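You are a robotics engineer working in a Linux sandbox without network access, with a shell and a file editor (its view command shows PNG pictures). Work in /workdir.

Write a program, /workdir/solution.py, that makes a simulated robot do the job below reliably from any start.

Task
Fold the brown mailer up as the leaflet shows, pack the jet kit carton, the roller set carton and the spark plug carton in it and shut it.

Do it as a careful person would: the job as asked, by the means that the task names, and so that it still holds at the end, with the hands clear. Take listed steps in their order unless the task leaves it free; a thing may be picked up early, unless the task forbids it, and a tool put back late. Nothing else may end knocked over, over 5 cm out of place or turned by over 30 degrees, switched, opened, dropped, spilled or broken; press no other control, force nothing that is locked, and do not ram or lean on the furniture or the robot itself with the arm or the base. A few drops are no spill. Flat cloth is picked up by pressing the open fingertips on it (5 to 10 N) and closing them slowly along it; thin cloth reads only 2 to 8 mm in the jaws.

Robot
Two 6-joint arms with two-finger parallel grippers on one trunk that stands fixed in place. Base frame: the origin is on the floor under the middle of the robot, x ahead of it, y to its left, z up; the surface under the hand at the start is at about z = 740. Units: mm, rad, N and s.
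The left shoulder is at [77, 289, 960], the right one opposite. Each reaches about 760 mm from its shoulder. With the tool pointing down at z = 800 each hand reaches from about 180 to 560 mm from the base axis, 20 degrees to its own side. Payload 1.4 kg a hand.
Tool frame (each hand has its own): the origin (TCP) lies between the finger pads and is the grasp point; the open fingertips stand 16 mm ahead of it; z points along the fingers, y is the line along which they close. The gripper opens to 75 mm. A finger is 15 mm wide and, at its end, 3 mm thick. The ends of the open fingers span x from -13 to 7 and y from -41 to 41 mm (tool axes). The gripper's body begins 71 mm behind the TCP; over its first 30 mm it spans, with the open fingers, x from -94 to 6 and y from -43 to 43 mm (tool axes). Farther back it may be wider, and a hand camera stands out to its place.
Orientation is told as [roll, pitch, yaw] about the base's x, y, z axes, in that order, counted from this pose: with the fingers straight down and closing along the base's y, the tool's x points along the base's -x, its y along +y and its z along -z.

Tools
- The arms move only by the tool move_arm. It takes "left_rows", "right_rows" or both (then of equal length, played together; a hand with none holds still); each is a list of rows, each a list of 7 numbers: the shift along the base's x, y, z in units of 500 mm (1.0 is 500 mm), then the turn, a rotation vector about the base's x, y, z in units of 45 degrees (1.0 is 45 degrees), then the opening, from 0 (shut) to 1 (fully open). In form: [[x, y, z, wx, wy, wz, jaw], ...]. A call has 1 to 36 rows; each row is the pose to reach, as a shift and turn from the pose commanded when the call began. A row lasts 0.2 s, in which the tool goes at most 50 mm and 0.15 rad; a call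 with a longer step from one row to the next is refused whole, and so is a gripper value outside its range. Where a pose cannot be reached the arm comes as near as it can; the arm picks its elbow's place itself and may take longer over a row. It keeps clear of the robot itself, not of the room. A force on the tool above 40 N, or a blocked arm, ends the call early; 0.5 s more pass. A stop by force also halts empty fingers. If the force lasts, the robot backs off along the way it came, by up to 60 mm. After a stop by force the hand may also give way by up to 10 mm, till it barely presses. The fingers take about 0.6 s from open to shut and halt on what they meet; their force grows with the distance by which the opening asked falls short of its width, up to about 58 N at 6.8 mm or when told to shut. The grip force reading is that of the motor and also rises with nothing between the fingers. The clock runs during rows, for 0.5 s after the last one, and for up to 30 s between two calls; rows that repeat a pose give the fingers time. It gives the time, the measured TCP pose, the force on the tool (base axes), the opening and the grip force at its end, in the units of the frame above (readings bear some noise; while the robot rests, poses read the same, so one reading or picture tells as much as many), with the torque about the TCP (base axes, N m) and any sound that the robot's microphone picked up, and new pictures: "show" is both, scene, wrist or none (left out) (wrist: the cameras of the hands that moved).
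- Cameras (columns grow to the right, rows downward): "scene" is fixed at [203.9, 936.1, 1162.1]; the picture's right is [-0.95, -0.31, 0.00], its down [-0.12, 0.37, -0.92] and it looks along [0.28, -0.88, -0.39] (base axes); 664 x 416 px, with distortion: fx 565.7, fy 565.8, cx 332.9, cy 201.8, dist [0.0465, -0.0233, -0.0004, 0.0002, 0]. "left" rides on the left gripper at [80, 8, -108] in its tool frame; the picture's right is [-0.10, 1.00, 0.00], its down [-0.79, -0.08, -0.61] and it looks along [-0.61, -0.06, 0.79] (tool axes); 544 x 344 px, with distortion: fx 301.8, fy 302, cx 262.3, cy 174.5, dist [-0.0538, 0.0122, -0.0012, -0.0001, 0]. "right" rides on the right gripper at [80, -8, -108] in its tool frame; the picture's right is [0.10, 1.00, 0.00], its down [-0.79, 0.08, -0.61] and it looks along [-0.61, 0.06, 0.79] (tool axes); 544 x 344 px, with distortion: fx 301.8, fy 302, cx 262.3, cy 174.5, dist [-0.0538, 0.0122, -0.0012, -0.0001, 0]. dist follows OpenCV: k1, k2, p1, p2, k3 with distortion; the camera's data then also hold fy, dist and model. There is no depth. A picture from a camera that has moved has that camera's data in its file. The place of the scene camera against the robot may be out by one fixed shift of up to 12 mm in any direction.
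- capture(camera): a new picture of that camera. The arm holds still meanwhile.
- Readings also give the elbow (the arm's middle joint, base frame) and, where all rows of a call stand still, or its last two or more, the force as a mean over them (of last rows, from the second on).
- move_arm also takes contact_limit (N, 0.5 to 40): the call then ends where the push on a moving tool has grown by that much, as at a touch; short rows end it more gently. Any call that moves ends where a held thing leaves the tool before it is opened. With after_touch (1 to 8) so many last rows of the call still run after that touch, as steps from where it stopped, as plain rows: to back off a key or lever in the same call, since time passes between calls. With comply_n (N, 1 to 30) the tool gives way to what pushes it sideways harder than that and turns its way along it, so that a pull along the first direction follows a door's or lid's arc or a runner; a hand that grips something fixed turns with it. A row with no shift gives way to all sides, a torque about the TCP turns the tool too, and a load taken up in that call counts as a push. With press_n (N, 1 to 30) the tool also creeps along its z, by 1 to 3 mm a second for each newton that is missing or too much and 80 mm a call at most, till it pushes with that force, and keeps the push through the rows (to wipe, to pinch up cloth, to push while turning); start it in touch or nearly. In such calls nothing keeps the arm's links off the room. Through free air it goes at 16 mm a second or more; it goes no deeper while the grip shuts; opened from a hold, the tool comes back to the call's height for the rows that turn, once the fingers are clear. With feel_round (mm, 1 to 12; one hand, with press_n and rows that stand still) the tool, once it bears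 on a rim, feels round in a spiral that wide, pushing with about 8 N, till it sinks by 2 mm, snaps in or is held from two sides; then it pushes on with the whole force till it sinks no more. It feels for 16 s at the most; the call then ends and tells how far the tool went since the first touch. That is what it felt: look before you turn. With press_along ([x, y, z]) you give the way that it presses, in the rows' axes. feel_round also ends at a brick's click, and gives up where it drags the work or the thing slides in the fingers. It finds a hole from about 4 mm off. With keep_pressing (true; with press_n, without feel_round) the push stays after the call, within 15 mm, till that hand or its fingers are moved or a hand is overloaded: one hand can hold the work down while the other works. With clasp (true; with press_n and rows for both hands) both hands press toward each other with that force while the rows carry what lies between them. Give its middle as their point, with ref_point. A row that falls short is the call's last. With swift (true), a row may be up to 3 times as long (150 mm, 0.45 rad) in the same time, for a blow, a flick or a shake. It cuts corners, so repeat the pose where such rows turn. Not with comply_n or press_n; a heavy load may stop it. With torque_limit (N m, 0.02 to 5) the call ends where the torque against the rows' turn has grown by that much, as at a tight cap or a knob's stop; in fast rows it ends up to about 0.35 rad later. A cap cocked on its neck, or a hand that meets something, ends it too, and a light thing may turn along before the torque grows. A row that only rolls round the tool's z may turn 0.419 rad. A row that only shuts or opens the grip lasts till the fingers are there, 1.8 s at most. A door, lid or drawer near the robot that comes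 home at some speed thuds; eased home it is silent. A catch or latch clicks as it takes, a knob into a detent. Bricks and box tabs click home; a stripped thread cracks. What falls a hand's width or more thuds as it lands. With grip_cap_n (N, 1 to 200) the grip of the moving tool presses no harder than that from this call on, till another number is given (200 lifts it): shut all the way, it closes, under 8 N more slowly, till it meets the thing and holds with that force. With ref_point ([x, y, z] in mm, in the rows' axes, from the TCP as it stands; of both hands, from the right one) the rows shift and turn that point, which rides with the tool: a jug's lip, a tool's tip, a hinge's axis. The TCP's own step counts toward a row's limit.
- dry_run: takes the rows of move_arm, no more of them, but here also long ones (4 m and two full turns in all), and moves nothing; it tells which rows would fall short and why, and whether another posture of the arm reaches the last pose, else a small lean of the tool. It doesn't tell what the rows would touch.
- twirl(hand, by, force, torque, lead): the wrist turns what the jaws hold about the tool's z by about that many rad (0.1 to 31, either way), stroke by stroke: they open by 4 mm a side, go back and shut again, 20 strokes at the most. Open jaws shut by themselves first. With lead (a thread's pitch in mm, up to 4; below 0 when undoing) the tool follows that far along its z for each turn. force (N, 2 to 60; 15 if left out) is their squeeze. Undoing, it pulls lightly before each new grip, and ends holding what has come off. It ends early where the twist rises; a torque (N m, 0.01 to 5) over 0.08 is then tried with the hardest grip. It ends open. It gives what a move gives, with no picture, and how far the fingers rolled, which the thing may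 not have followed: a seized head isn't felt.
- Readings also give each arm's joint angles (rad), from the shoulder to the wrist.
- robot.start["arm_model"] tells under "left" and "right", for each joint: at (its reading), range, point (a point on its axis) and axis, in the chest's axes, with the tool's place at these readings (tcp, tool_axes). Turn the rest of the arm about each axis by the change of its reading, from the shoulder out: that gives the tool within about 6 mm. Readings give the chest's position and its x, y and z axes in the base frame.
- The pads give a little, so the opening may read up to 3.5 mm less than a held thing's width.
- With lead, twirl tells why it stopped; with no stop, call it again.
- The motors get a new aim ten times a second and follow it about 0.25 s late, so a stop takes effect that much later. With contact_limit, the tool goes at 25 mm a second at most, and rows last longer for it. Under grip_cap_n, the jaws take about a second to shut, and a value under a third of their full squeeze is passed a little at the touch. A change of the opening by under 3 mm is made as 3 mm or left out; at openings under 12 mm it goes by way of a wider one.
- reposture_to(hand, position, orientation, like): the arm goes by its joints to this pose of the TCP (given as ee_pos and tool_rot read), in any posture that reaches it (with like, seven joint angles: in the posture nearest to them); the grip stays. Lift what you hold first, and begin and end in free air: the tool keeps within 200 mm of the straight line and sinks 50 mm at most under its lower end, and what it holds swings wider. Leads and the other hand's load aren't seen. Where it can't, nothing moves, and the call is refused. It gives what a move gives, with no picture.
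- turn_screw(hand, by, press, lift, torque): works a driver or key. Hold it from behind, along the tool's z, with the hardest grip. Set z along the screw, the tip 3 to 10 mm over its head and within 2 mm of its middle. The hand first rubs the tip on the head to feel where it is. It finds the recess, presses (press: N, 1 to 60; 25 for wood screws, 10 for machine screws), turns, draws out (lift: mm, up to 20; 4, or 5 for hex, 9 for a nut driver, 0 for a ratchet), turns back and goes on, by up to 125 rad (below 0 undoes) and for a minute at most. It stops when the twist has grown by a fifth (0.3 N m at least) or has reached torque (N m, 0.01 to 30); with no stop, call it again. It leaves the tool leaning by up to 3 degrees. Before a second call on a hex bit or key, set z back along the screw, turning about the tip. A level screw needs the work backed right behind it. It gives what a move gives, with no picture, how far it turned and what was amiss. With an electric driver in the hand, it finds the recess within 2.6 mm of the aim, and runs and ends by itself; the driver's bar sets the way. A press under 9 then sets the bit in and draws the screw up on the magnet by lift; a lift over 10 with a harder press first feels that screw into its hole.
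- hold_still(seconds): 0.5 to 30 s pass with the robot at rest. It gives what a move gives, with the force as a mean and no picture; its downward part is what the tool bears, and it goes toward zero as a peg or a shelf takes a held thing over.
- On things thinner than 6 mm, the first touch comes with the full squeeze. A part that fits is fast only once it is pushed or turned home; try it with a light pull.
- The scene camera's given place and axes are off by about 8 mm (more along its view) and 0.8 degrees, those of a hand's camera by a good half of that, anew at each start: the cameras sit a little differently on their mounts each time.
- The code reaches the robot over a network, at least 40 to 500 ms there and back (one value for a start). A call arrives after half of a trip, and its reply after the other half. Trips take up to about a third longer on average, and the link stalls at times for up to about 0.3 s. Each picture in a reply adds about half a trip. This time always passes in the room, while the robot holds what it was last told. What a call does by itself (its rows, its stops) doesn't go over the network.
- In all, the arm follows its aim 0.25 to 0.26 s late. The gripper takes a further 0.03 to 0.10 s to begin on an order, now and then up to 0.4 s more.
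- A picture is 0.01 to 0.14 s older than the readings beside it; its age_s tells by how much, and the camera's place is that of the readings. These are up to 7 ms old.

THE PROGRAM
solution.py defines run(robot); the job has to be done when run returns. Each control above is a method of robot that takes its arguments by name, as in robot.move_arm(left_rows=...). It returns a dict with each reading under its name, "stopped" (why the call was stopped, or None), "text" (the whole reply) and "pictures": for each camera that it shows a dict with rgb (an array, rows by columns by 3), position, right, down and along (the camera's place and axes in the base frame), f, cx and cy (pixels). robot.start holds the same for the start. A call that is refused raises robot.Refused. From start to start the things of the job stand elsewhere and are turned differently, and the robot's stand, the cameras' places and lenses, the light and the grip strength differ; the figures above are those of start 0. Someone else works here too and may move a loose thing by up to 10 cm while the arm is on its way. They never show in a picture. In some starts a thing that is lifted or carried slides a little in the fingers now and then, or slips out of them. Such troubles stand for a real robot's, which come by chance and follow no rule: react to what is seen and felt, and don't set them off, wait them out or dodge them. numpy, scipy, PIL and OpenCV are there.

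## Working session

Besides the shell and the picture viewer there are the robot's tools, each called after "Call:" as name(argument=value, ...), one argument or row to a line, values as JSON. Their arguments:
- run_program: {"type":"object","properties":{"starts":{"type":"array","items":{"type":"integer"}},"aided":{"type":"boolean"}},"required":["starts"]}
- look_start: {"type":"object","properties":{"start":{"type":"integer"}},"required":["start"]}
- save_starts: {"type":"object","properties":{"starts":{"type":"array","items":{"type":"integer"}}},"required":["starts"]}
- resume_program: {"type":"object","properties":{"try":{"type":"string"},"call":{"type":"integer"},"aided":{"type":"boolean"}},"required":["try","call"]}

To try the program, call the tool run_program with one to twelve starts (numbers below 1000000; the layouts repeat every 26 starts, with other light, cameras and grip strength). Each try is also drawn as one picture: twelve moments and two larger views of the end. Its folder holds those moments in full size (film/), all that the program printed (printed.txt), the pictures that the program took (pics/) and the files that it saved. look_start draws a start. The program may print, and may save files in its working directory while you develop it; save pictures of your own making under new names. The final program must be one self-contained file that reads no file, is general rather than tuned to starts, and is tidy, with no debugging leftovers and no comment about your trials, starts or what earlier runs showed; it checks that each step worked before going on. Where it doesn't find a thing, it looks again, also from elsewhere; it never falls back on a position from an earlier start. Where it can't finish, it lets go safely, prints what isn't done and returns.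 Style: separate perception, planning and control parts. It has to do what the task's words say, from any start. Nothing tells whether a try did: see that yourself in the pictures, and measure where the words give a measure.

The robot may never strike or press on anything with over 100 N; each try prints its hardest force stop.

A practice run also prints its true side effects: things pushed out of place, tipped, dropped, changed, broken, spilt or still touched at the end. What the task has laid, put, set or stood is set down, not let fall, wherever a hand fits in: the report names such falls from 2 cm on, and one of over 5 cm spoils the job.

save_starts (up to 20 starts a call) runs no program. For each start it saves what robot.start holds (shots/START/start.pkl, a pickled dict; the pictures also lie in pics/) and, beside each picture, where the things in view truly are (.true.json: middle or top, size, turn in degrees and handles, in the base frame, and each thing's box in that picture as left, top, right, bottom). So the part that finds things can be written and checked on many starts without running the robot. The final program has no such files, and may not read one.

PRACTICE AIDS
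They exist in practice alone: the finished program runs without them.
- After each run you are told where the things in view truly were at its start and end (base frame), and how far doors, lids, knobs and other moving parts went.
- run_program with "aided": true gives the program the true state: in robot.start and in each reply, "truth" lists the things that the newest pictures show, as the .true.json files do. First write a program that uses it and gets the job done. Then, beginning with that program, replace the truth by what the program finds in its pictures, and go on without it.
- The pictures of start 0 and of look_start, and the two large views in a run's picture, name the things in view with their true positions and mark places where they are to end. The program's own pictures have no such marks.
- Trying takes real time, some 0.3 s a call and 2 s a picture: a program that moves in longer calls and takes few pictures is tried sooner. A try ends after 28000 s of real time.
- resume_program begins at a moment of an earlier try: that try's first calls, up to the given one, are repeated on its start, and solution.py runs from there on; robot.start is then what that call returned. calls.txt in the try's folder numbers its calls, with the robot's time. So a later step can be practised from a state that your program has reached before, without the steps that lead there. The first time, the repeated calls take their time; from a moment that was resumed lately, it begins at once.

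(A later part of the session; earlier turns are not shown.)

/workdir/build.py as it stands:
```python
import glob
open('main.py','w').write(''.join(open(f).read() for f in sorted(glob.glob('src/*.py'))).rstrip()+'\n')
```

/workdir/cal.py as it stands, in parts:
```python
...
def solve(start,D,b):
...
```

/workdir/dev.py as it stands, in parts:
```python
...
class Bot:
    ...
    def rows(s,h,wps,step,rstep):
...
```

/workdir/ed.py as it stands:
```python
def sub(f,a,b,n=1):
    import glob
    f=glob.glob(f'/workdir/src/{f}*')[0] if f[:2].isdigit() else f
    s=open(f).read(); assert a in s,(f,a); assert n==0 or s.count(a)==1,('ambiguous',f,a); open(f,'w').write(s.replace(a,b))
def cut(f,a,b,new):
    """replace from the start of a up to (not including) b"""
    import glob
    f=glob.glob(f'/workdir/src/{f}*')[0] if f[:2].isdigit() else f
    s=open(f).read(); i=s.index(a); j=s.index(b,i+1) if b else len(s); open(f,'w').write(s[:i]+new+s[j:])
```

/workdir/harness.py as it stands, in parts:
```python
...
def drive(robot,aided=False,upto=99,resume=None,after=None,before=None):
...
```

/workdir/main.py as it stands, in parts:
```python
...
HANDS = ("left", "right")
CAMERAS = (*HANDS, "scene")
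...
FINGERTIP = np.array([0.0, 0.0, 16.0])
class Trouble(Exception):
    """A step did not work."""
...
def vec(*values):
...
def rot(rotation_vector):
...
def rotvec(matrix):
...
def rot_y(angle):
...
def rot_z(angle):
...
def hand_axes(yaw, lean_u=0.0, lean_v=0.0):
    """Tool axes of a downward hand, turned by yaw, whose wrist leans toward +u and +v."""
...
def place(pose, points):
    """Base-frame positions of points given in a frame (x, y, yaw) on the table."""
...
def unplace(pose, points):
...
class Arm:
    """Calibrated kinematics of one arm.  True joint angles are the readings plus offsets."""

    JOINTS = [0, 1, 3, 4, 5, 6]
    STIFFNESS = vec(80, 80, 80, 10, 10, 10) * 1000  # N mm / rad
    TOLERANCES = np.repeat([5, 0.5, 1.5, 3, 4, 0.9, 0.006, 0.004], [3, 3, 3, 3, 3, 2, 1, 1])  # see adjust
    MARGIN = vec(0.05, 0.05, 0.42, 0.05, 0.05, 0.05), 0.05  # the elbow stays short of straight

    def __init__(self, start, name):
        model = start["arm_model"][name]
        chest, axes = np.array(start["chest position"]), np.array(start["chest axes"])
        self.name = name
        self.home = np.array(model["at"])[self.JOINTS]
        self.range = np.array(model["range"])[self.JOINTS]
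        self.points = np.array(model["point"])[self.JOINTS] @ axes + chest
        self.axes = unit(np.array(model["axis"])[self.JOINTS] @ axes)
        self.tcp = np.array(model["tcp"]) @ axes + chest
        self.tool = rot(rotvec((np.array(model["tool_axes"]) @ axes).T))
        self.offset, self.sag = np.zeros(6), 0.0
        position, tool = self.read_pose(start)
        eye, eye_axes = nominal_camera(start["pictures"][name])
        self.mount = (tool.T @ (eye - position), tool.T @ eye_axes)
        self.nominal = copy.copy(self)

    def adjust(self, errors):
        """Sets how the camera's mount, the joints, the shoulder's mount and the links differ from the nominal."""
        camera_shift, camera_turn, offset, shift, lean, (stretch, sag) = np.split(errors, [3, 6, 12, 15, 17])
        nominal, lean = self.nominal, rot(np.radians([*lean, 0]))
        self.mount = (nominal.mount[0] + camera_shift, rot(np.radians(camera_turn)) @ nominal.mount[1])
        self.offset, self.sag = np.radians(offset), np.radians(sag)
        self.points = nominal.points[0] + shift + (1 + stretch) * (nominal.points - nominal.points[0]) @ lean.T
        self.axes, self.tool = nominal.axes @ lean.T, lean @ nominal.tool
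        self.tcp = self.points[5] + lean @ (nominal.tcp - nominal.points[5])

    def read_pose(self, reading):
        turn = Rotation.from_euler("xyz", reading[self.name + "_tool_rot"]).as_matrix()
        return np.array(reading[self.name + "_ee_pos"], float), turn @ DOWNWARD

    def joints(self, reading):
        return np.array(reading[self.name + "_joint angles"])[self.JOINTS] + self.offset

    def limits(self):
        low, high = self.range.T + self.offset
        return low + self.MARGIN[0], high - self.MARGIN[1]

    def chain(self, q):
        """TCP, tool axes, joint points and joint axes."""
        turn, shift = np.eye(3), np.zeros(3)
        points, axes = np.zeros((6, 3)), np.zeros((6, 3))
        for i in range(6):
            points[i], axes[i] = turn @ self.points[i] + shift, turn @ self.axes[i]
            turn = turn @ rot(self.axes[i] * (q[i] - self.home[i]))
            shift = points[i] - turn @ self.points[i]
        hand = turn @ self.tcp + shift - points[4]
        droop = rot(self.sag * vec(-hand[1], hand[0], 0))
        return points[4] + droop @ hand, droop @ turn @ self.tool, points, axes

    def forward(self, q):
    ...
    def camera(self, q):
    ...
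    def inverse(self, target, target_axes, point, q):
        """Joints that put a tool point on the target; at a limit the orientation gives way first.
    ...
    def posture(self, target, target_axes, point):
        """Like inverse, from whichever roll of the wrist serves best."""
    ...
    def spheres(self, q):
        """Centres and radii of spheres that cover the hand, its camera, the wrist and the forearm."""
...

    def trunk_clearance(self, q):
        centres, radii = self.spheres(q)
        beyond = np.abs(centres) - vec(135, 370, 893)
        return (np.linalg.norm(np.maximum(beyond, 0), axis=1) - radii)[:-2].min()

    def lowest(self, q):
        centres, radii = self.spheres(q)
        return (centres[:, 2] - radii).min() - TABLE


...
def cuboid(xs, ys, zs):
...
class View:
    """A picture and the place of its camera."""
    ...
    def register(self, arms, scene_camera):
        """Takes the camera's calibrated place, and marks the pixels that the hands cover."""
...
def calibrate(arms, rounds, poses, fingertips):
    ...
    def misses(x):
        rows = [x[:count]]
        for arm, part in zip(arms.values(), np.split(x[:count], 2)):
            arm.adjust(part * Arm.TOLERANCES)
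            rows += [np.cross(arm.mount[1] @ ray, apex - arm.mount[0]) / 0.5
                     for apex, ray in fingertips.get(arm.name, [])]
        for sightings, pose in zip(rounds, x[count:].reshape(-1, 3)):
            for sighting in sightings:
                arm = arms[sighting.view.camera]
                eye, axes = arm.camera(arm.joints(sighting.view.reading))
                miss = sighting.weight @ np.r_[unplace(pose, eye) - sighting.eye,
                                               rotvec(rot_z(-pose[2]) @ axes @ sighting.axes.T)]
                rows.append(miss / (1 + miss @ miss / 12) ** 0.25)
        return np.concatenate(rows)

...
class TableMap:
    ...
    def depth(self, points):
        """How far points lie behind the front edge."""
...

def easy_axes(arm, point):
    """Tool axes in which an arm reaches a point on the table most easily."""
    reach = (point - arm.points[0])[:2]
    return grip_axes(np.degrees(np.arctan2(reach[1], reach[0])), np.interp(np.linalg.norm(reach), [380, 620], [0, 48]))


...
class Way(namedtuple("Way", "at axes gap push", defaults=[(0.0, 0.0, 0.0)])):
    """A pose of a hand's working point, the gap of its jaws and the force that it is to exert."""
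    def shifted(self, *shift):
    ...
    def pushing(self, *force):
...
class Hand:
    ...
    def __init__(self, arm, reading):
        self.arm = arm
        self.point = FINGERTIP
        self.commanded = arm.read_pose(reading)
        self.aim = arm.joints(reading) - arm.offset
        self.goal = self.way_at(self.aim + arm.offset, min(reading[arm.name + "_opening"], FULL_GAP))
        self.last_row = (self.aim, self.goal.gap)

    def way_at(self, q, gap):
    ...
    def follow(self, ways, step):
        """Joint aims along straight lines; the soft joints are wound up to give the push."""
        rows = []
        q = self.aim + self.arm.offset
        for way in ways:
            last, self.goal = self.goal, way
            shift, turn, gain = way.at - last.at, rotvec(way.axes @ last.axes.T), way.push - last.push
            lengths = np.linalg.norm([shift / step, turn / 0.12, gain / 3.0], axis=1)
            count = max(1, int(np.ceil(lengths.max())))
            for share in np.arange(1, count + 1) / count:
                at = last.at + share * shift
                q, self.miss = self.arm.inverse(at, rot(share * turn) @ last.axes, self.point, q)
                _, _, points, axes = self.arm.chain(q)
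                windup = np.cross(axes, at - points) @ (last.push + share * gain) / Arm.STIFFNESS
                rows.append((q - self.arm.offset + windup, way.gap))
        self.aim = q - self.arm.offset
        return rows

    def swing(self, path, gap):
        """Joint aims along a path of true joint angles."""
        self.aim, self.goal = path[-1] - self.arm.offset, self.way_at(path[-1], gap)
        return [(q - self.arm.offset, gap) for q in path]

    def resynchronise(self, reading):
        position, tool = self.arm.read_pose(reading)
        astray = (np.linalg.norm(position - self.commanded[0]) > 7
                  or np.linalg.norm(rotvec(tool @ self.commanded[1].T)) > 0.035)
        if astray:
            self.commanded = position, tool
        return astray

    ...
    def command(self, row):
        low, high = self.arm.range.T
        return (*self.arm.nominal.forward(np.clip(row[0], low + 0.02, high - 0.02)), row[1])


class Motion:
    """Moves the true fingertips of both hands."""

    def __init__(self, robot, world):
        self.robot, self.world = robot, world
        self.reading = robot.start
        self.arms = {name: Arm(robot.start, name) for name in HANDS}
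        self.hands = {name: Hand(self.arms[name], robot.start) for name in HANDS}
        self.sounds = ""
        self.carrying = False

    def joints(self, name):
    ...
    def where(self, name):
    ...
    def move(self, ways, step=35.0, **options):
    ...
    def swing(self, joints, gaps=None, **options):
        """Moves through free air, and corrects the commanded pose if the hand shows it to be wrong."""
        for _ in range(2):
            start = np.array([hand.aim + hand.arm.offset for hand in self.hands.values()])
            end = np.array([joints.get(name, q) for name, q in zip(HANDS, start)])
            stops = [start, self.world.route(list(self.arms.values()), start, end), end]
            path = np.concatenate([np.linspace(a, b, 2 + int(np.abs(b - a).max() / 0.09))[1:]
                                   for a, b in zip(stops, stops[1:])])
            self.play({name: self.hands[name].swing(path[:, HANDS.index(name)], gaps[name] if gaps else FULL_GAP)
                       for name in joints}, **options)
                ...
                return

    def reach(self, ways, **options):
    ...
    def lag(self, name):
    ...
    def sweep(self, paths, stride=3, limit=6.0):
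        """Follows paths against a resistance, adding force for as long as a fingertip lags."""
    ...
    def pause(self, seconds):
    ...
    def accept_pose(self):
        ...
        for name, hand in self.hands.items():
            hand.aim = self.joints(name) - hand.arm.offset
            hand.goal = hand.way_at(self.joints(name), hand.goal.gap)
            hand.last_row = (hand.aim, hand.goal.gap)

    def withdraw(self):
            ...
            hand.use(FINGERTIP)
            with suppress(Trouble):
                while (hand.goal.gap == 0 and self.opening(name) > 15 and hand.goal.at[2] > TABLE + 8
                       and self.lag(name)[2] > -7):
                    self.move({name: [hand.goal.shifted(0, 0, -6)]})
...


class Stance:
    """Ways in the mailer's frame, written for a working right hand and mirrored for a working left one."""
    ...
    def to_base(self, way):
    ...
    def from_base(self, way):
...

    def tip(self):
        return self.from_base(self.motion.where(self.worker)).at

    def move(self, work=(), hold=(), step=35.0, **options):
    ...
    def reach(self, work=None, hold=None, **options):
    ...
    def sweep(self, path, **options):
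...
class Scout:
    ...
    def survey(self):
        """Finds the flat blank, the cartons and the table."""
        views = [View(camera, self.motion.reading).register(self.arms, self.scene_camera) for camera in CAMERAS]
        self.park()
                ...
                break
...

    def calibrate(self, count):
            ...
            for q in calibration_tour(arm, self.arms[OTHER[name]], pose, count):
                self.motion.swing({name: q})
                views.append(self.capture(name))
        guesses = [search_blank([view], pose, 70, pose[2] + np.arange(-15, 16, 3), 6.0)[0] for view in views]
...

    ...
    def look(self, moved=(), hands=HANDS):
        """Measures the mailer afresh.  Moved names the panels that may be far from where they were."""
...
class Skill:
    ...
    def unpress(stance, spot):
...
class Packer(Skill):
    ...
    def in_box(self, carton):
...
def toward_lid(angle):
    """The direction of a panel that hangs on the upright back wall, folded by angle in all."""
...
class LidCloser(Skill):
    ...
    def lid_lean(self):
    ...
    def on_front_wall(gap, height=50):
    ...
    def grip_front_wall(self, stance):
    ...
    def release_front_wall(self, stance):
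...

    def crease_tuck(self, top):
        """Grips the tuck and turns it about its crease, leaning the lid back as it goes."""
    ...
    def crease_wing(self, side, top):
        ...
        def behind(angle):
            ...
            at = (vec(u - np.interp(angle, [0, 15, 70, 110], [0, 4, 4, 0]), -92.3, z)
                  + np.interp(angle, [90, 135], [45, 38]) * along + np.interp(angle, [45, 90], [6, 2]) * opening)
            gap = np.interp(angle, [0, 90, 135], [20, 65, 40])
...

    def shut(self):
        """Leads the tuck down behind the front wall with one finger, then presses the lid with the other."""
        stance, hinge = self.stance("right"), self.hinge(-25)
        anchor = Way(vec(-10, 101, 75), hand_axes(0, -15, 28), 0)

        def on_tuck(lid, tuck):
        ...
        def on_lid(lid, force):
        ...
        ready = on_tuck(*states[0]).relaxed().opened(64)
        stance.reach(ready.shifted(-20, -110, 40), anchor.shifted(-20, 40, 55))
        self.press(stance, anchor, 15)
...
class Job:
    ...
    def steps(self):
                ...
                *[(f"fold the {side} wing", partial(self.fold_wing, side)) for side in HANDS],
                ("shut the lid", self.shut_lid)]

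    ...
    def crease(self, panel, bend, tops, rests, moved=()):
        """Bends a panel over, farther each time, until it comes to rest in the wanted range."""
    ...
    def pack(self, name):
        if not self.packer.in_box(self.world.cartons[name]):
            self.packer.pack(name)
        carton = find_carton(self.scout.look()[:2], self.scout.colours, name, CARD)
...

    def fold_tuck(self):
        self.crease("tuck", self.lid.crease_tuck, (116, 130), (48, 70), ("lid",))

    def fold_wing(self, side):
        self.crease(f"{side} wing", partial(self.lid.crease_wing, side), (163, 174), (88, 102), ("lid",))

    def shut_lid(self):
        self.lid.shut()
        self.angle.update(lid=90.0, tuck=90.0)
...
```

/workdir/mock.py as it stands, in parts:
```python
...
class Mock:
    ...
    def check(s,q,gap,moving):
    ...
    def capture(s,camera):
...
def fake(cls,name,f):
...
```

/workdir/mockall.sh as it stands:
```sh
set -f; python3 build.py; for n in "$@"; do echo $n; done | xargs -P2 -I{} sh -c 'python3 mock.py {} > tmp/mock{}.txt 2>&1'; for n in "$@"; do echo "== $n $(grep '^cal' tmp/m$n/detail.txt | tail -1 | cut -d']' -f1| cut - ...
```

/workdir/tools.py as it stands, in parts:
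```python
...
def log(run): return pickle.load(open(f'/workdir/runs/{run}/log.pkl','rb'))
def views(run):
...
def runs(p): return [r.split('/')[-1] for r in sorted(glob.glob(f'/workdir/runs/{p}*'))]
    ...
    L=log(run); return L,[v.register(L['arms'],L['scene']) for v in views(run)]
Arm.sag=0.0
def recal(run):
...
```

```bash
cd /workdir
python3 - <<'EOF'
from ed import *
cut('20','    """Calibrated kinematics','    MARGIN','''    """Calibrated kinematics of one arm, in terms of its true joint angles."""

    JOINTS = [0, 1, 3, 4, 5, 6]
    STIFFNESS = vec(80, 80, 80, 10, 10, 10) * 1000  # N mm / rad
    TOLERANCES = np.repeat([5, 0.5, 0.9, 3.5, 4, 0.9, 0.006, 0.004, 0.02], [3, 3, 3, 3, 3, 2, 1, 1, 1])  # see adjust
''')
sub('20','self.offset, self.sag = np.zeros(6), 0.0','self.offset, self.drift, self.drift_limit, self.sag = np.zeros(6), np.zeros(3), 0.0, 0.0')
cut('20','    def adjust','    def read_pose','''    def adjust(self, errors):
        """Sets how the camera's mount, the joints, the shoulder's mount and the links differ from the nominal."""
        camera_shift, camera_turn, offset, shift, lean, (stretch, sag, limit) = np.split(errors, [3, 6, 12, 15, 17])
        nominal, lean = self.nominal, rot(np.radians([*lean, 0]))
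        self.mount = (nominal.mount[0] + camera_shift, rot(np.radians(camera_turn)) @ nominal.mount[1])
        self.offset, self.sag = np.radians(offset), np.radians(sag)
        ahead = self.home * [0, 1, 1, 1, 1, 0]
        self.drift = nominal.forward(ahead)[0] - nominal.forward(ahead + self.offset)[0] + shift
        self.drift_limit = 0.135 + limit
        self.points = nominal.points[0] + (1 + stretch) * (nominal.points - nominal.points[0]) @ lean.T
        self.axes, self.tool = nominal.axes @ lean.T, lean @ nominal.tool
        self.tcp = self.points[5] + lean @ (nominal.tcp - nominal.points[5])

    def error(self, read):
        """What the true joint angles have over their readings.

        The readings tell the fingertips' place far better than their turn: on top of fixed offsets the
        joints drift, within a limit, so as to undo the shift that those offsets would cause."""
        position, _, points, axes = self.nominal.chain(read)
        jacobian = np.vstack([np.cross(axes, position - points).T, 200 * axes.T])
        drift = np.linalg.solve(jacobian.T @ jacobian + np.eye(6), jacobian[:3].T @ self.drift)
        return self.offset + drift * min(1, self.drift_limit / (np.abs(drift).max() + 1e-9))

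    def command(self, q):
        """The pose to ask the robot for, so that the joints truly go to q."""
        read = q - self.offset
        for _ in range(3):
            read = q - self.error(read)
        return self.nominal.forward(np.clip(read, self.range[:, 0] + 0.02, self.range[:, 1] - 0.02))

''')
cut('20','    def joints','    def chain','''    def joints(self, reading):
        read = np.array(reading[self.name + "_joint angles"])[self.JOINTS]
        return read + self.error(read)

    def limits(self):
        low, high = self.range.T + np.sort([self.offset, np.zeros(6)], 0)[::-1]
        return low + self.MARGIN[0], high - self.MARGIN[1]

''')
sub('60','''        self.aim = arm.joints(reading) - arm.offset
        self.goal = self.way_at(self.aim + arm.offset, min(''','''        self.aim = arm.joints(reading)
        self.goal = self.way_at(self.aim, min(''')
sub('60','        q = self.aim + self.arm.offset\n','        q = self.aim\n')
sub('60','(q - self.arm.offset + windup, way.gap)','(q + windup, way.gap)')
sub('60','        self.aim = q - self.arm.offset\n','        self.aim = q\n')
cut('60','        """Joint aims along a path of true','    def resynchronise','''        """Joint aims along a path of joint angles."""
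        self.aim, self.goal = path[-1], self.way_at(path[-1], gap)
        return [(q, gap) for q in path]

''')
cut('60','        low, high = self.arm.range.T\n        return (*self.arm.nominal','\n\nclass Motion','        return (*self.arm.command(row[0]), row[1])\n')
sub('60','hand.aim + hand.arm.offset for hand','hand.aim for hand')
sub('60','hand.aim = self.joints(name) - hand.arm.offset\n            hand.goal = hand.way_at(self.joints(name), hand.goal.gap)','hand.aim = self.joints(name)\n            hand.goal = hand.way_at(hand.aim, hand.goal.gap)')
EOF
python3 build.py; grep -n 'offset' src/[3-9]*.py mock.py harness.py | grep -v offsets
cat > t7.py <<'EOF'
from tools import *
D=pickle.load(open('tmp/sight.pkl','rb'))
TOL=Arm.TOLERANCES
def fit(arm,S,F,TOL=TOL):
    S=list({tuple((np.degrees(s['q'])/5).round()):s for s in S}.values())
    def res(x,raw=False):
        arm.adjust(x*TOL); rows=[x]+[np.cross(arm.mount[1]@ray,apex-arm.mount[0])/0.5 for apex,ray in F]; R=[]
        for s in S:
            q=s['q']+arm.error(s['q']); e,a=arm.camera(q); d=np.r_[unplace(s['tp'],e)-s['eye'],rotvec(rot_z(-s['tp'][2])@a@s['axes'].T)]
            m=s['w']@d; rows.append(m/(1+m@m/12)**.25)
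            p,T=arm.forward(q); tip=p+T@FINGERTIP; loc=(tip-e)@a
            R.append(place(s['tp'],s['eye']+s['axes']@loc)-tip)
        return np.array(R) if raw else np.concatenate(rows)
    x=least_squares(res,np.zeros(len(TOL)),ftol=1e-4).x
    return x*TOL,res(x,True)
if __name__=='__main__':
  X=[];N=[]
  for r,(arms,F,S) in D.items():
    for h in HANDS:
        x,R=fit(arms[h],S[h],F[h]); n=np.linalg.norm(R,axis=1); X.append(x); N.append(np.percentile(n,90))
  np.set_printoptions(precision=3); print(np.mean(X,0),np.std(X,0),np.round(N,1),sep='\n')
EOF
python3 t7.py
```

```text
src/30_view.py:117:    """Per row, the interpolated offset and the height of the highest peak (zero if it lies at an end)."""
[ 0.381  0.902  0.268 -0.121  0.008 -0.036  0.002  0.688  0.175 -0.413  0.123 -0.224  1.88   0.191 -4.195 -0.062 -0.922 -0.005  0.003  0.001]
[4.108 2.302 4.746 0.307 0.302 0.2   0.424 0.296 0.288 2.922 1.327 2.516 1.233 1.561 1.657 0.209 0.277 0.002 0.001 0.01 ]
[1.9 2.3 2.4 2.1 1.9 2.7 1.8 2.  1.9 1.7 2.1 2.4 1.9 1.5 1.7 1.9 2.  2.  2.1 2.6 1.7 2.4 1.7 1.7 1.8 1.7 1.8 3.1 4.  1.7]
```

```bash
cd /workdir && python3 - <<'EOF'
from ed import *
cut('20','    TOLERANCES =','    MARGIN','''    USUAL_ERRORS = np.r_[np.zeros(6), 0, 0.7, 0.2, 0, 0, 0, 2, 0, -4, 0, -0.9, -0.005, 0.003, 0.135]  # see adjust
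    TOLERANCES = np.repeat([5, 0.4, 0.6, 3.5, 2.5, 0.4, 0.003, 0.001, 0.02], [3, 3, 3, 3, 3, 2, 1, 1, 1])
''')
sub('20','''    def adjust(self, errors):
        """Sets how the camera's mount, the joints, the shoulder's mount and the links differ from the nominal."""
''','''    def adjust(self, deviations):
        """Sets the errors of the camera's mount, the joints, the shoulder's mount and the links, in tolerances."""
        errors = self.USUAL_ERRORS + deviations * self.TOLERANCES
''')
sub('20','0.135 + limit','limit')
sub('20','        self.nominal = copy.copy(self)\n','        self.nominal = copy.copy(self)\n        self.adjust(0.0)\n')
sub('30','arm.adjust(part * Arm.TOLERANCES)','arm.adjust(part)')
EOF
python3 build.py; head -8 runs/058_start87/detail.txt | cut -c1-220; python3 - <<'EOF'
from tools import *
L=log('058_start87'); a=L['arms']['left']
for m in L['moves'][-9:]:
    q=np.array(m['r']['left_joint angles'])[Arm.JOINTS]; g=m['goal']['left']; qg=a.posture(g[0],g[1],FINGERTIP)[0]
    c,r=a.spheres(q); b=np.abs(c)-vec(135,370,893)
    print(m['call'],m['at'],np.degrees(q).round(),'%.0f'%a.trunk_clearance(q),a.forward(q)[0],np.degrees(qg).round())
EOF
```

```text
# 0 find the mailer and the cartons call 0 t 0.0
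 > 7 calibrate:1219 left hand out of reach, : row 10 (row 10: the arm would meet the robot's body; short by 12.0 mm and 0.052 rad)
 > 9 calibrate:1219 left hand out of reach, : row 1 (row 1: the arm would meet the robot's body; short by 13.0 mm and 0.122 rad)
 > 10 calibrate:1219 left hand out of reach, : row 1 (row 1: the arm would meet the robot's body; short by 9.0 mm and 0.105 rad)
 > 11 calibrate:1219 left hand out of reach, : row 1 (row 1: the arm would meet the robot's body; short by 9.0 mm and 0.105 rad)
 > 12 calibrate:1219 left hand out of reach, : row 1 (row 1: the arm would meet the robot's body; short by 8.0 mm and 0.105 rad)
 > 13 calibrate:1219 left hand out of reach, : row 1 (row 1: the arm would meet the robot's body; short by 8.0 mm and 0.105 rad)
 > 14 calibrate:1219 left hand out of reach, : row 1 (row 1: the arm would meet the robot's body; short by 8.0 mm and 0.105 rad)
1 park:1177 [ 0.  3. 96. 81. 90.  1.] 157 [ 300.6  299.6 1004.3] [ 0.  3. 96. 81. 90. -0.]
5 park:1177 [ 0.  3. 96. 81. 90.  0.] 157 [ 300.3  300.5 1004.6] [ 0.  3. 96. 81. 90. -0.]
7 calibrate:1219 [  8. -36. 134.  63.  75.  -8.] 56 [206.2 241.7 961.1] [  8. -39. 138.  60.  73.  -9.]
21 calibrate:1219 [  8. -36. 134.  62.  75.  -8.] 56 [206.  241.  960.1] [  8. -36. 134.  62.  75.  -8.]
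22 withdraw:1112 [  8. -36. 134.  62.  75.  -8.] 56 [205.6 240.6 960.4] [  8. -36. 134.  62.  75.  -8.]
23 withdraw:1112 [  8. -36. 134.  62.  75.  -8.] 56 [205.6 240.6 960.4] [  8. -36. 134.  62.  75.  -8.]
24 withdraw:1116 [ -1. -37. 120.  80.  72. -16.] 98 [ 186.3  262.3 1023.3] [ -1. -37. 120.  80.  72. -16.]
25 withdraw:1116 [ -1. -37. 120.  80.  72. -16.] 98 [ 186.5  262.7 1023.3] [ -1. -37. 120.  80.  72. -16.]
```

```bash
cd /workdir && sed -i 's/^Arm.sag=0.0/Arm.sag=0.0; Arm.drift=np.zeros(3); Arm.drift_limit=0.0/' tools.py && python3 - <<'EOF'
from tools import *
def fold(a,q):
    c,r=a.spheres(q); P=a.chain(q)[2]; return (cdist(c[:8],np.linspace(P[1],P[2],8)).min(1)-r[:8]).min()
L=log('058_start87'); a=L['arms']['left']; print(fold(a,np.radians([8,-36,134,62,75,-8])))
for r in runs('058')+runs('057'):
    L=log(r); print(r,sorted({(round(fold(L['arms'][h],np.array(m['r'][h+'_joint angles'])[Arm.JOINTS])),m['at'].split(':')[0]) for m in L['moves'] for h in HANDS})[:3])
EOF
```

```text
33.74363044089575
058_start100 [(72, 'shut'), (77, 'crease_front_ear'), (91, 'pick_up')]
058_start79 [(66, 'calibrate'), (75, 'views_from'), (97, 'calibrate')]
058_start82 [(89, 'carrying'), (89, 'pack'), (89, 'park')]
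058_start87 [(32, 'calibrate'), (32, 'withdraw'), (33, 'calibrate')]
058_start91 [(78, 'calibrate'), (96, 'carrying'), (96, 'pack')]
058_start94 [(98, 'calibrate'), (98, 'park'), (98, 'withdraw')]
057_start54 [(64, 'views_from'), (73, 'calibrate'), (90, 'pick_up')]
057_start60 [(82, 'views_from'), (98, 'calibrate'), (98, 'park')]
057_start64 [(72, 'calibrate'), (80, 'views_from'), (95, 'calibrate')]
057_start71 [(86, 'views_from'), (94, 'calibrate'), (98, 'calibrate')]
057_start78 [(70, 'calibrate'), (86, 'calibrate'), (87, 'calibrate')]
057_start85 [(72, 'calibrate'), (82, 'views_from'), (95, 'calibrate')]
```

```bash
cd /workdir && python3 - <<'EOF'
from ed import *
cut('20','    def trunk_clearance','    def lowest','''    def trunk_clearance(self, q):
        """How far the arm is from the trunk, and the hand from its own upper arm."""
        centres, radii = self.spheres(q)
        trunk = np.linalg.norm(np.maximum(np.abs(centres) - vec(135, 370, 893), 0), axis=1) - radii
        upper_arm = cdist(centres, np.linspace(self.points[1], centres[-1], 8)).min(1) - radii - 10
        return min(trunk[:-2].min(), upper_arm[:8].min())

''')
sub('70','views = [View(camera, self.motion.reading).register(self.arms, self.scene_camera) for camera in CAMERAS]','views = [self.capture(camera) for camera in CAMERAS]')
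sub('70','''                self.motion.swing({name: q})
                views.append''','''                with suppress(Trouble):
                    self.motion.swing({name: q})
                views.append''')
sub('50','def easy_axes','''def box_pose(table, pose):
    """The pose that suits the work on the folded box best, as far as the table reaches under it."""
    corners = cuboid((-55, 55), (-95, 95), [0])
    return next((option for option in np.linspace(vec(372, 0, 0), pose, 12)
                 if table.depth(place(option, corners)).min() > 0), pose)


def easy_axes''')
sub('85','np.interp(angle, [90, 135], [45, 38]) * along','np.interp(angle, [0, 45, 135], [46, 39, 38]) * along')
sub('85','    def crease_tuck','''    def centre_box(self):
        """Slides the box by its front wall to where both hands reach it well."""
        start = self.world.mailer.pose
        end = box_pose(self.world.table, start)
        if (np.abs(end - start) < vec(12, 25, 5)).all():
            return
        stance = self.stance("right")
        self.grip_front_wall(stance)
        stance.move(hold=[self.on_front_wall(0)])
        self.motion.move({"left": [Stance(self.motion, pose, "right").to_base(self.on_front_wall(0))
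                                   for pose in np.linspace(start, end, 6)]}, step=8)
        self.world.mailer.pose = end
        self.release_front_wall(self.stance("right"))
        self.scout.look()

    @contextmanager
    def held_down(self, stance):
        """Holds the box down by the outer edge of its side wall, out of the lid's way."""
        spot = Way(vec(-10, 103, 74), hand_axes(0, -15, 28), 8)
        stance.reach(hold=spot.shifted(-20, 40, 55))
        stance.move(hold=[spot.shifted(0, 0, 25), spot.shifted(0, 0, 7)], step=10)
        spot = spot.shifted(0, (spot.at - stance.tip(stance.holder))[1], 0)
        stance.move(hold=[spot, spot.pushing(0, -1, -15)], step=4)
        self.check_hold(stance)
        yield
        self.unpress(stance, spot)

    def check_hold(self, stance):
        if np.linalg.norm(self.motion.lag(stance.holder)) > 11:
            raise Trouble("the holding hand has lost the box")

    def crease_tuck''')
sub('70','''    def tip(self):
        return self.from_base(self.motion.where(self.worker)).at''','''    def tip(self, name):
        return self.from_base(self.motion.where(name)).at''')
sub('85','    def shut(self):','''    def crease_lid(self, top):
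        """Bends the lid forward with the fingertips from behind."""
        stance, hinge = self.stance("right"), self.hinge(-25)

        def behind(angle, force=0.0):
            at = hinge + 102 * toward_lid(angle) - np.interp(angle, [-12, 32], [18, 4]) * toward_lid(angle + 90)
            return Way(at, rot_y(-15) @ hand_axes(90, 0, -30), 0, force * toward_lid(angle + 90))

        start = self.lid_lean()
        ready = behind(start).shifted(10, 0, 0)
        with self.held_down(stance):
            stance.reach(ready.shifted(-50, -130, 30))
            stance.move([ready.shifted(0, -90, 0), ready])
            stance.sweep([behind(angle, 2.5) for angle in np.linspace(start, top, 12)], limit=3)
            self.motion.pause(4)
            stance.move([behind(angle) for angle in np.linspace(top, 0.3 * top, 6)], step=12)
            stance.move([behind(0.3 * top).shifted(0, -30, 40), behind(0.3 * top).shifted(-40, -130, 40)])

    def shut(self):''')
sub('85','''        anchor = Way(vec(-10, 101, 75), hand_axes(0, -15, 28), 0)
''','')
cut('85','        stance.reach(ready.shifted(-20, -110, 40), anchor',None,'''        with self.held_down(stance):
            stance.reach(ready.shifted(-20, -110, 40))
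            stance.move([ready.shifted(0, -70, 40), ready.shifted(0, 0, 30)])
            stance.sweep(path, stride=2)
            self.check_hold(stance)
            stance.sweep([on_lid(lid, 2.5) for lid in np.linspace(72, 88, 6)], stride=1)
            stance.move([on_lid(90, 4)] * 3 + [on_lid(90, 8)] * 2, step=6)
            self.motion.pause(6)
            stance.move([on_lid(90, 0), on_lid(90, 0).shifted(-20, -40, 110)], step=10)


''')
sub('90','''                ("shut the lid", self.shut_lid)]''','''                ("crease the lid", self.fold_lid),
                ("shut the lid", self.shut_lid)]''')
sub('90','''        if not self.packer.in_box(self.world.cartons[name]):
''','''        if not any(map(self.packer.in_box, self.world.cartons.values())):
            self.lid.centre_box()
        if not self.packer.in_box(self.world.cartons[name]):
''')
sub('90','''    def fold_tuck(self):
''','''    def fold_tuck(self):
        self.lid.centre_box()
''')
sub('90','''    def fold_wing(self, side):
''','''    def fold_wing(self, side):
        self.lid.centre_box()
''')
sub('90','''    def shut_lid(self):
''','''    def fold_lid(self):
        self.lid.centre_box()
        self.crease("lid", self.lid.crease_lid, (38, 55), (9, 23), ("tuck",))

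    def shut_lid(self):
''')
EOF
cat mock.py; SKIP='crease_front_ear.*arms' sh mockall.sh 0 9
```

```text
"""kinematics-only stand-in that draws a flat blank and the cartons, fakes the folds and checks clearances: python3 mock.py START [UPTO]"""
import sys,pickle,os,json,copy
sys.path.insert(0,'/workdir')
import harness as H
from main import *
import main as M; del print
from scipy.spatial import ConvexHull,cKDTree
_S={}
def handpts(gap,h):
    k=(round(gap/5)*5,h)
    if k not in _S:
        cy=8*SIGN[h]; out=[]; rg=np.random.default_rng(0)
        for P in hand_shape(k[0])+[cuboid((-78,-10),(-34,34),(-101,-215)),cuboid((-10,85),(cy-6,cy+6),(-117,-128)),cuboid((72,102),(cy-14,cy+14),(-105,-136))]:
            out+=list(P)
            for t in ConvexHull(P).simplices:
                a,b,c=P[t]; out+=list(rg.dirichlet([.5]*3,int(np.linalg.norm(np.cross(b-a,c-a))/120))@P[t])
        _S[k]=np.array(out)
    return _S[k]
EQ={n:ConvexHull(p.shape).equations for n,p in PANELS.items()}
class Mock:
    class Refused(Exception): pass
    def __init__(s,n):
        s.start=pickle.load(open(f'shots/{n}/start.pkl','rb')); s.r=dict(s.start); s.A={h:Arm(s.start,h) for h in HANDS}; s.c={h:a.read_pose(s.start) for h,a in s.A.items()}; s.n=0
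        for a in s.A.values(): a.MARGIN=(0,0)
        T={t['name']:t for c in('scene','left','right') for t in json.load(open(f'shots/{n}/pics/000_{c}.true.json'))['things']}
        T.setdefault('spark plug carton',dict(centre=[330,-330],yaw=20)); T.setdefault('jet kit carton',dict(centre=[330,450],yaw=70)); m=T['brown mailer']; s.m=Mailer(vec(*m['centre'][:2],wrap(m['yaw']+90)))
        s.C={k:Carton(k,vec(*T[k+' carton']['centre'][:2],T[k+' carton']['yaw']),v.size,0.) for k,v in CARTONS.items()}; s.held={}; s.warn={}
        s.start['truth']=s.truth(); s.start['pictures']={c:s.capture(c)['pictures'][c] for c in CAMERAS}
    def truth(s):
        F=s.m.frames()
        return [dict(name='brown mailer',centre=[*s.m.pose[:2],741],yaw=s.m.pose[2]-90,tilt=s.m.tilt)]+[dict(name=n,now=a,pivot=F[n][0]@vec(*H.pivot(n),1.5)+F[n][1]) for n,a in s.m.angle.items() if n!='base']
    def note(s,what,d):
        k=(H.where(),what); s.warn[k]=min(s.warn.get(k,99),round(d))
    def check(s,q,gap,moving):
        free=any(f.name=='swing' for f in H.traceback.extract_stack()); X={}
        for h,a in s.A.items():
            p,R=a.forward(q[h]); L=handpts(gap[h],h); X[h]=L@R.T+p
            if h not in moving: continue
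            if a.trunk_clearance(q[h])<40: s.note(h[0]+' trunk',a.trunk_clearance(q[h]))
            Y=X[h] if free else X[h][L[:,2]<-25]
            if free and Y[:,2].min()<TABLE+15: s.note(h[0]+' table',Y[:,2].min()-TABLE)
            if free:
                for n,(Q,t) in s.m.frames().items():
                    x=(Y-t)@Q; d=np.hypot(np.maximum((x[:,:2]@EQ[n][:,:2].T+EQ[n][:,2]).max(1),0),x[:,2]-1.5).min()-1.5
                    if d<12: s.note(h[0]+' '+n,d)
        d=arm_clearance(s.A["left"],q["left"],s.A["right"],q["right"])
        if d<12: s.note('arms',d)
    def move_arm(s,left_rows=None,right_rows=None,**kw):
        r=dict(s.r); r['text']=''; r['stopped']=None; s.n+=1; r['heard']='click' if kw.get('grip_cap_n')==5 else None; R_={h:w for h,w in(('left',left_rows),('right',right_rows)) if w}
        assert len({len(w) for w in R_.values()})==1; N=len(left_rows or right_rows); assert 1<=N<=36
        q={h:s.A[h].joints(r) for h in HANDS}; gap={h:r[h+'_opening'] for h in HANDS}; c0=dict(s.c)
        for i in range(N):
            for h,rows in R_.items():
                w=rows[i]; p=c0[h][0]+500*np.array(w[:3]); R=rot(np.array(w[3:6])*np.pi/4)@c0[h][1]
                assert np.linalg.norm(p-s.c[h][0])<=50 and np.linalg.norm(rotvec(R@s.c[h][1].T))<=.15 and 0<=w[6]<=1
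                q[h],e=s.A[h].inverse(p,R,np.zeros(3),q[h]); s.c[h]=(p,R); gap[h]=75*w[6]
                if e>3: s.note(h[0]+' ROBOT-IK',-e)
            if i%2 or i==N-1: s.check(q,gap,R_)
        for h in R_:
            p,R=s.c[h]; r[h+'_ee_pos']=p; r[h+'_tool_rot']=Rotation.from_matrix(R@DOWNWARD).as_euler('xyz'); r[h+'_joint angles']=np.insert(q[h],2,0); tip=p+16*R[:,2]
            for k,c in s.C.items():
                if h not in s.held and gap[h]<1 and 'grip_cap_n' in kw and np.linalg.norm(tip-place(c.pose,6*UP))<15: s.held[h]=k
            if h in s.held:
                c=s.C[s.held[h]]; s.C[c.name]=c._replace(pose=vec(*tip[:2],np.degrees(np.arctan2(R[1,1],R[0,1]))-90))
                if gap[h]>c.size[1]: del s.held[h]
                else: gap[h]=c.size[1]-1
            r[h+'_opening']=max(gap[h],2)
        r['time']+=.8+.2*N; r['truth']=s.truth(); s.r=r; return r
    def capture(s,camera):
        p=dict(s.start['pictures'][camera]); v=View(camera,dict(s.r,pictures={camera:p}))
        if camera!='scene': v.eye,v.axes=s.A[camera].camera(s.A[camera].joints(s.r))
        im=np.full_like(p['rgb'],40)
        def fill(P,col,hull=False):
            P=np.vstack([np.linspace(a,b,8) for a,b in zip(P,np.roll(P,-1,0))]); P=P[(P-v.eye)@v.axes[:,2]>10]
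            if len(P)>2: x=(np.clip(v.project(P)[0],-3000,3000)*16).astype('i4'); cv2.fillPoly(im,[cv2.convexHull(x) if hull else x],col,cv2.LINE_AA,4)
        px=np.mgrid[0:im.shape[1]:4,0:im.shape[0]:4].T; G=v.on_plane(px,TABLE).reshape(px.shape[:2]+(3,))
        im[cv2.resize(((G[...,:2]@s.edge[:2]>s.edge[2])&(np.abs(G[...,:2]).max(-1)<900)).astype('u1'),im.shape[1::-1])>0]=110
        fill(place(s.m.pose,at_height(OUTLINE,3)),(170,140,100))
        for c,col in zip(s.C.values(),[(70,125,80),(50,85,170),(200,170,30)]): fill(c.corners(),col,True)
        p['rgb']=im; return dict(s.r,pictures={camera:p},truth=s.truth(),text='')
    def hold_still(s,seconds): s.r['time']+=seconds; return s.r
    edge=vec(1,0,190)
def fake(cls,name,f):
    @H.patch(cls,name)
    def _(old,self,*a,**k):
        r=old(self,*a,**k); x=f(*a); assert name!='roll_side_wall' or old(self,*a,creased=True)
        if x: m.m.angle.update(x); A=m.m.angle; m.m.tilt=A['back wall']*(A['back wall']<35)
        return r
@H.patch(Hand,'follow')
def _(old,s,ways,step):
    rows=[]
    for w in ways:
        rows+=old(s,[w],step)
        if s.miss>2: m.note(s.arm.name[0]+' ik',-s.miss)
    return rows
fake(WallFolder,'slide_blank',lambda *a:setattr(m.m,'pose',H.OPT['job'].world.mailer.pose.copy()))
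fake(WallFolder,'start_front_wall',lambda:{'front wall':50,'back wall':13})
fake(WallFolder,'crease_front_wall',lambda t:{'front wall':87})
fake(WallFolder,'crease_back_ear',lambda s,t:{s+' back ear':90})
fake(WallFolder,'crease_front_ear',lambda s,t:{s+' front ear':85})
fake(WallFolder,'turn_back_wall',lambda:{'back wall':min(88,m.m.angle['back wall']+61)})
fake(WallFolder,'trim_back_wall',lambda c:{'back wall':30 if c<-20 else 88})
fake(WallFolder,'start_side_wall',lambda s:{s+' outer wall':25})
fake(WallFolder,'roll_side_wall',lambda s,*a:{s+' outer wall':90,s+' wall top':90,s+' inner wall':90})
fake(LidCloser,'crease_tuck',lambda t:{'tuck':59})
fake(LidCloser,'crease_wing',lambda s,t:{s+' wing':95})
fake(LidCloser,'shut',lambda:{'tuck':89,'lid':91})
if __name__=='__main__':
    n=int(sys.argv[1]); Mock.edge={5:vec(.87,-.5,270),10:vec(.76,-.65,310),23:vec(.85,.52,150)}.get(n,Mock.edge)
    m=Mock(n); os.makedirs(f'tmp/m{n}',exist_ok=True); os.chdir(f'tmp/m{n}'); os.system('rm -f *')
    H.drive(m,aided=True,upto=int(sys.argv[2]) if len(sys.argv)>2 else 99); os.system('rm -f *.pkl')
    by={}
    for (w,what),d in m.warn.items(): by.setdefault(w,[]).append(f'{what} {d}')
    for w,x in by.items(): print(' ',w,'; '.join(x))
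== 0 [385.2  29.9   0.  g3 TROUBLE 16 crease the lid the holding hand has lost the box withdraw:1170 r ik -3
== 9 [385.2  15.1  -0.  g4 TROUBLE 16 crease the lid the holding hand has lost the box pick_up:1690 r trunk 39 pick_up:1691 r trunk 29 pick_up:1703 r trunk 33 pick_up:1704 r trunk 34 carrying:1716 r trunk 33 withdraw:1170 r ik -3
```

```bash
cd /workdir && python3 - <<'EOF'
from ed import *
sub('mock.py','for a in s.A.values(): a.MARGIN=(0,0)','for a in s.A.values(): a.nominal.MARGIN=(0,0)')
sub('mock.py',"q={h:s.A[h].joints(r) for h in HANDS}; gap","q={h:np.array(r[h+'_joint angles'])[Arm.JOINTS] for h in HANDS}; gap")
sub('mock.py',"s.A[h].inverse(p,R","s.A[h].nominal.inverse(p,R")
sub('mock.py',"s.check(q,gap,R_)","s.check({h:x+s.A[h].error(x) for h,x in q.items()},gap,R_)")
sub('mock.py',"fake(LidCloser,'shut'","LidCloser.check_hold=lambda *a:None\nfake(LidCloser,'crease_lid',lambda t:{'lid':15})\nfake(LidCloser,'release_front_wall',lambda *a:setattr(m.m,'pose',H.OPT['job'].world.mailer.pose.copy()))\nfake(LidCloser,'shut'")
EOF
SKIP='crease_front_ear.*arms' sh mockall.sh 0 13
```

```text
== 0 [385.1  29.9   0.  g3 ALL DONE views_from:1236 l tuck 8
== 13 [384.9   0.   -0.  g4 ALL DONE views_from:1236 l tuck 8
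```

```bash
cd /workdir && cat > solution.py <<'EOF'
import sys; sys.path.insert(0,'/workdir')
from harness import *
def run(robot): drive(robot,aided=True)
EOF
cp solution.py tmp/sol_aided.py; cat runs/058_start79/printed.txt | tail -2
```

```text
ALL DONE
t 1058.9 calls 551 cpu 19 MB 200
```

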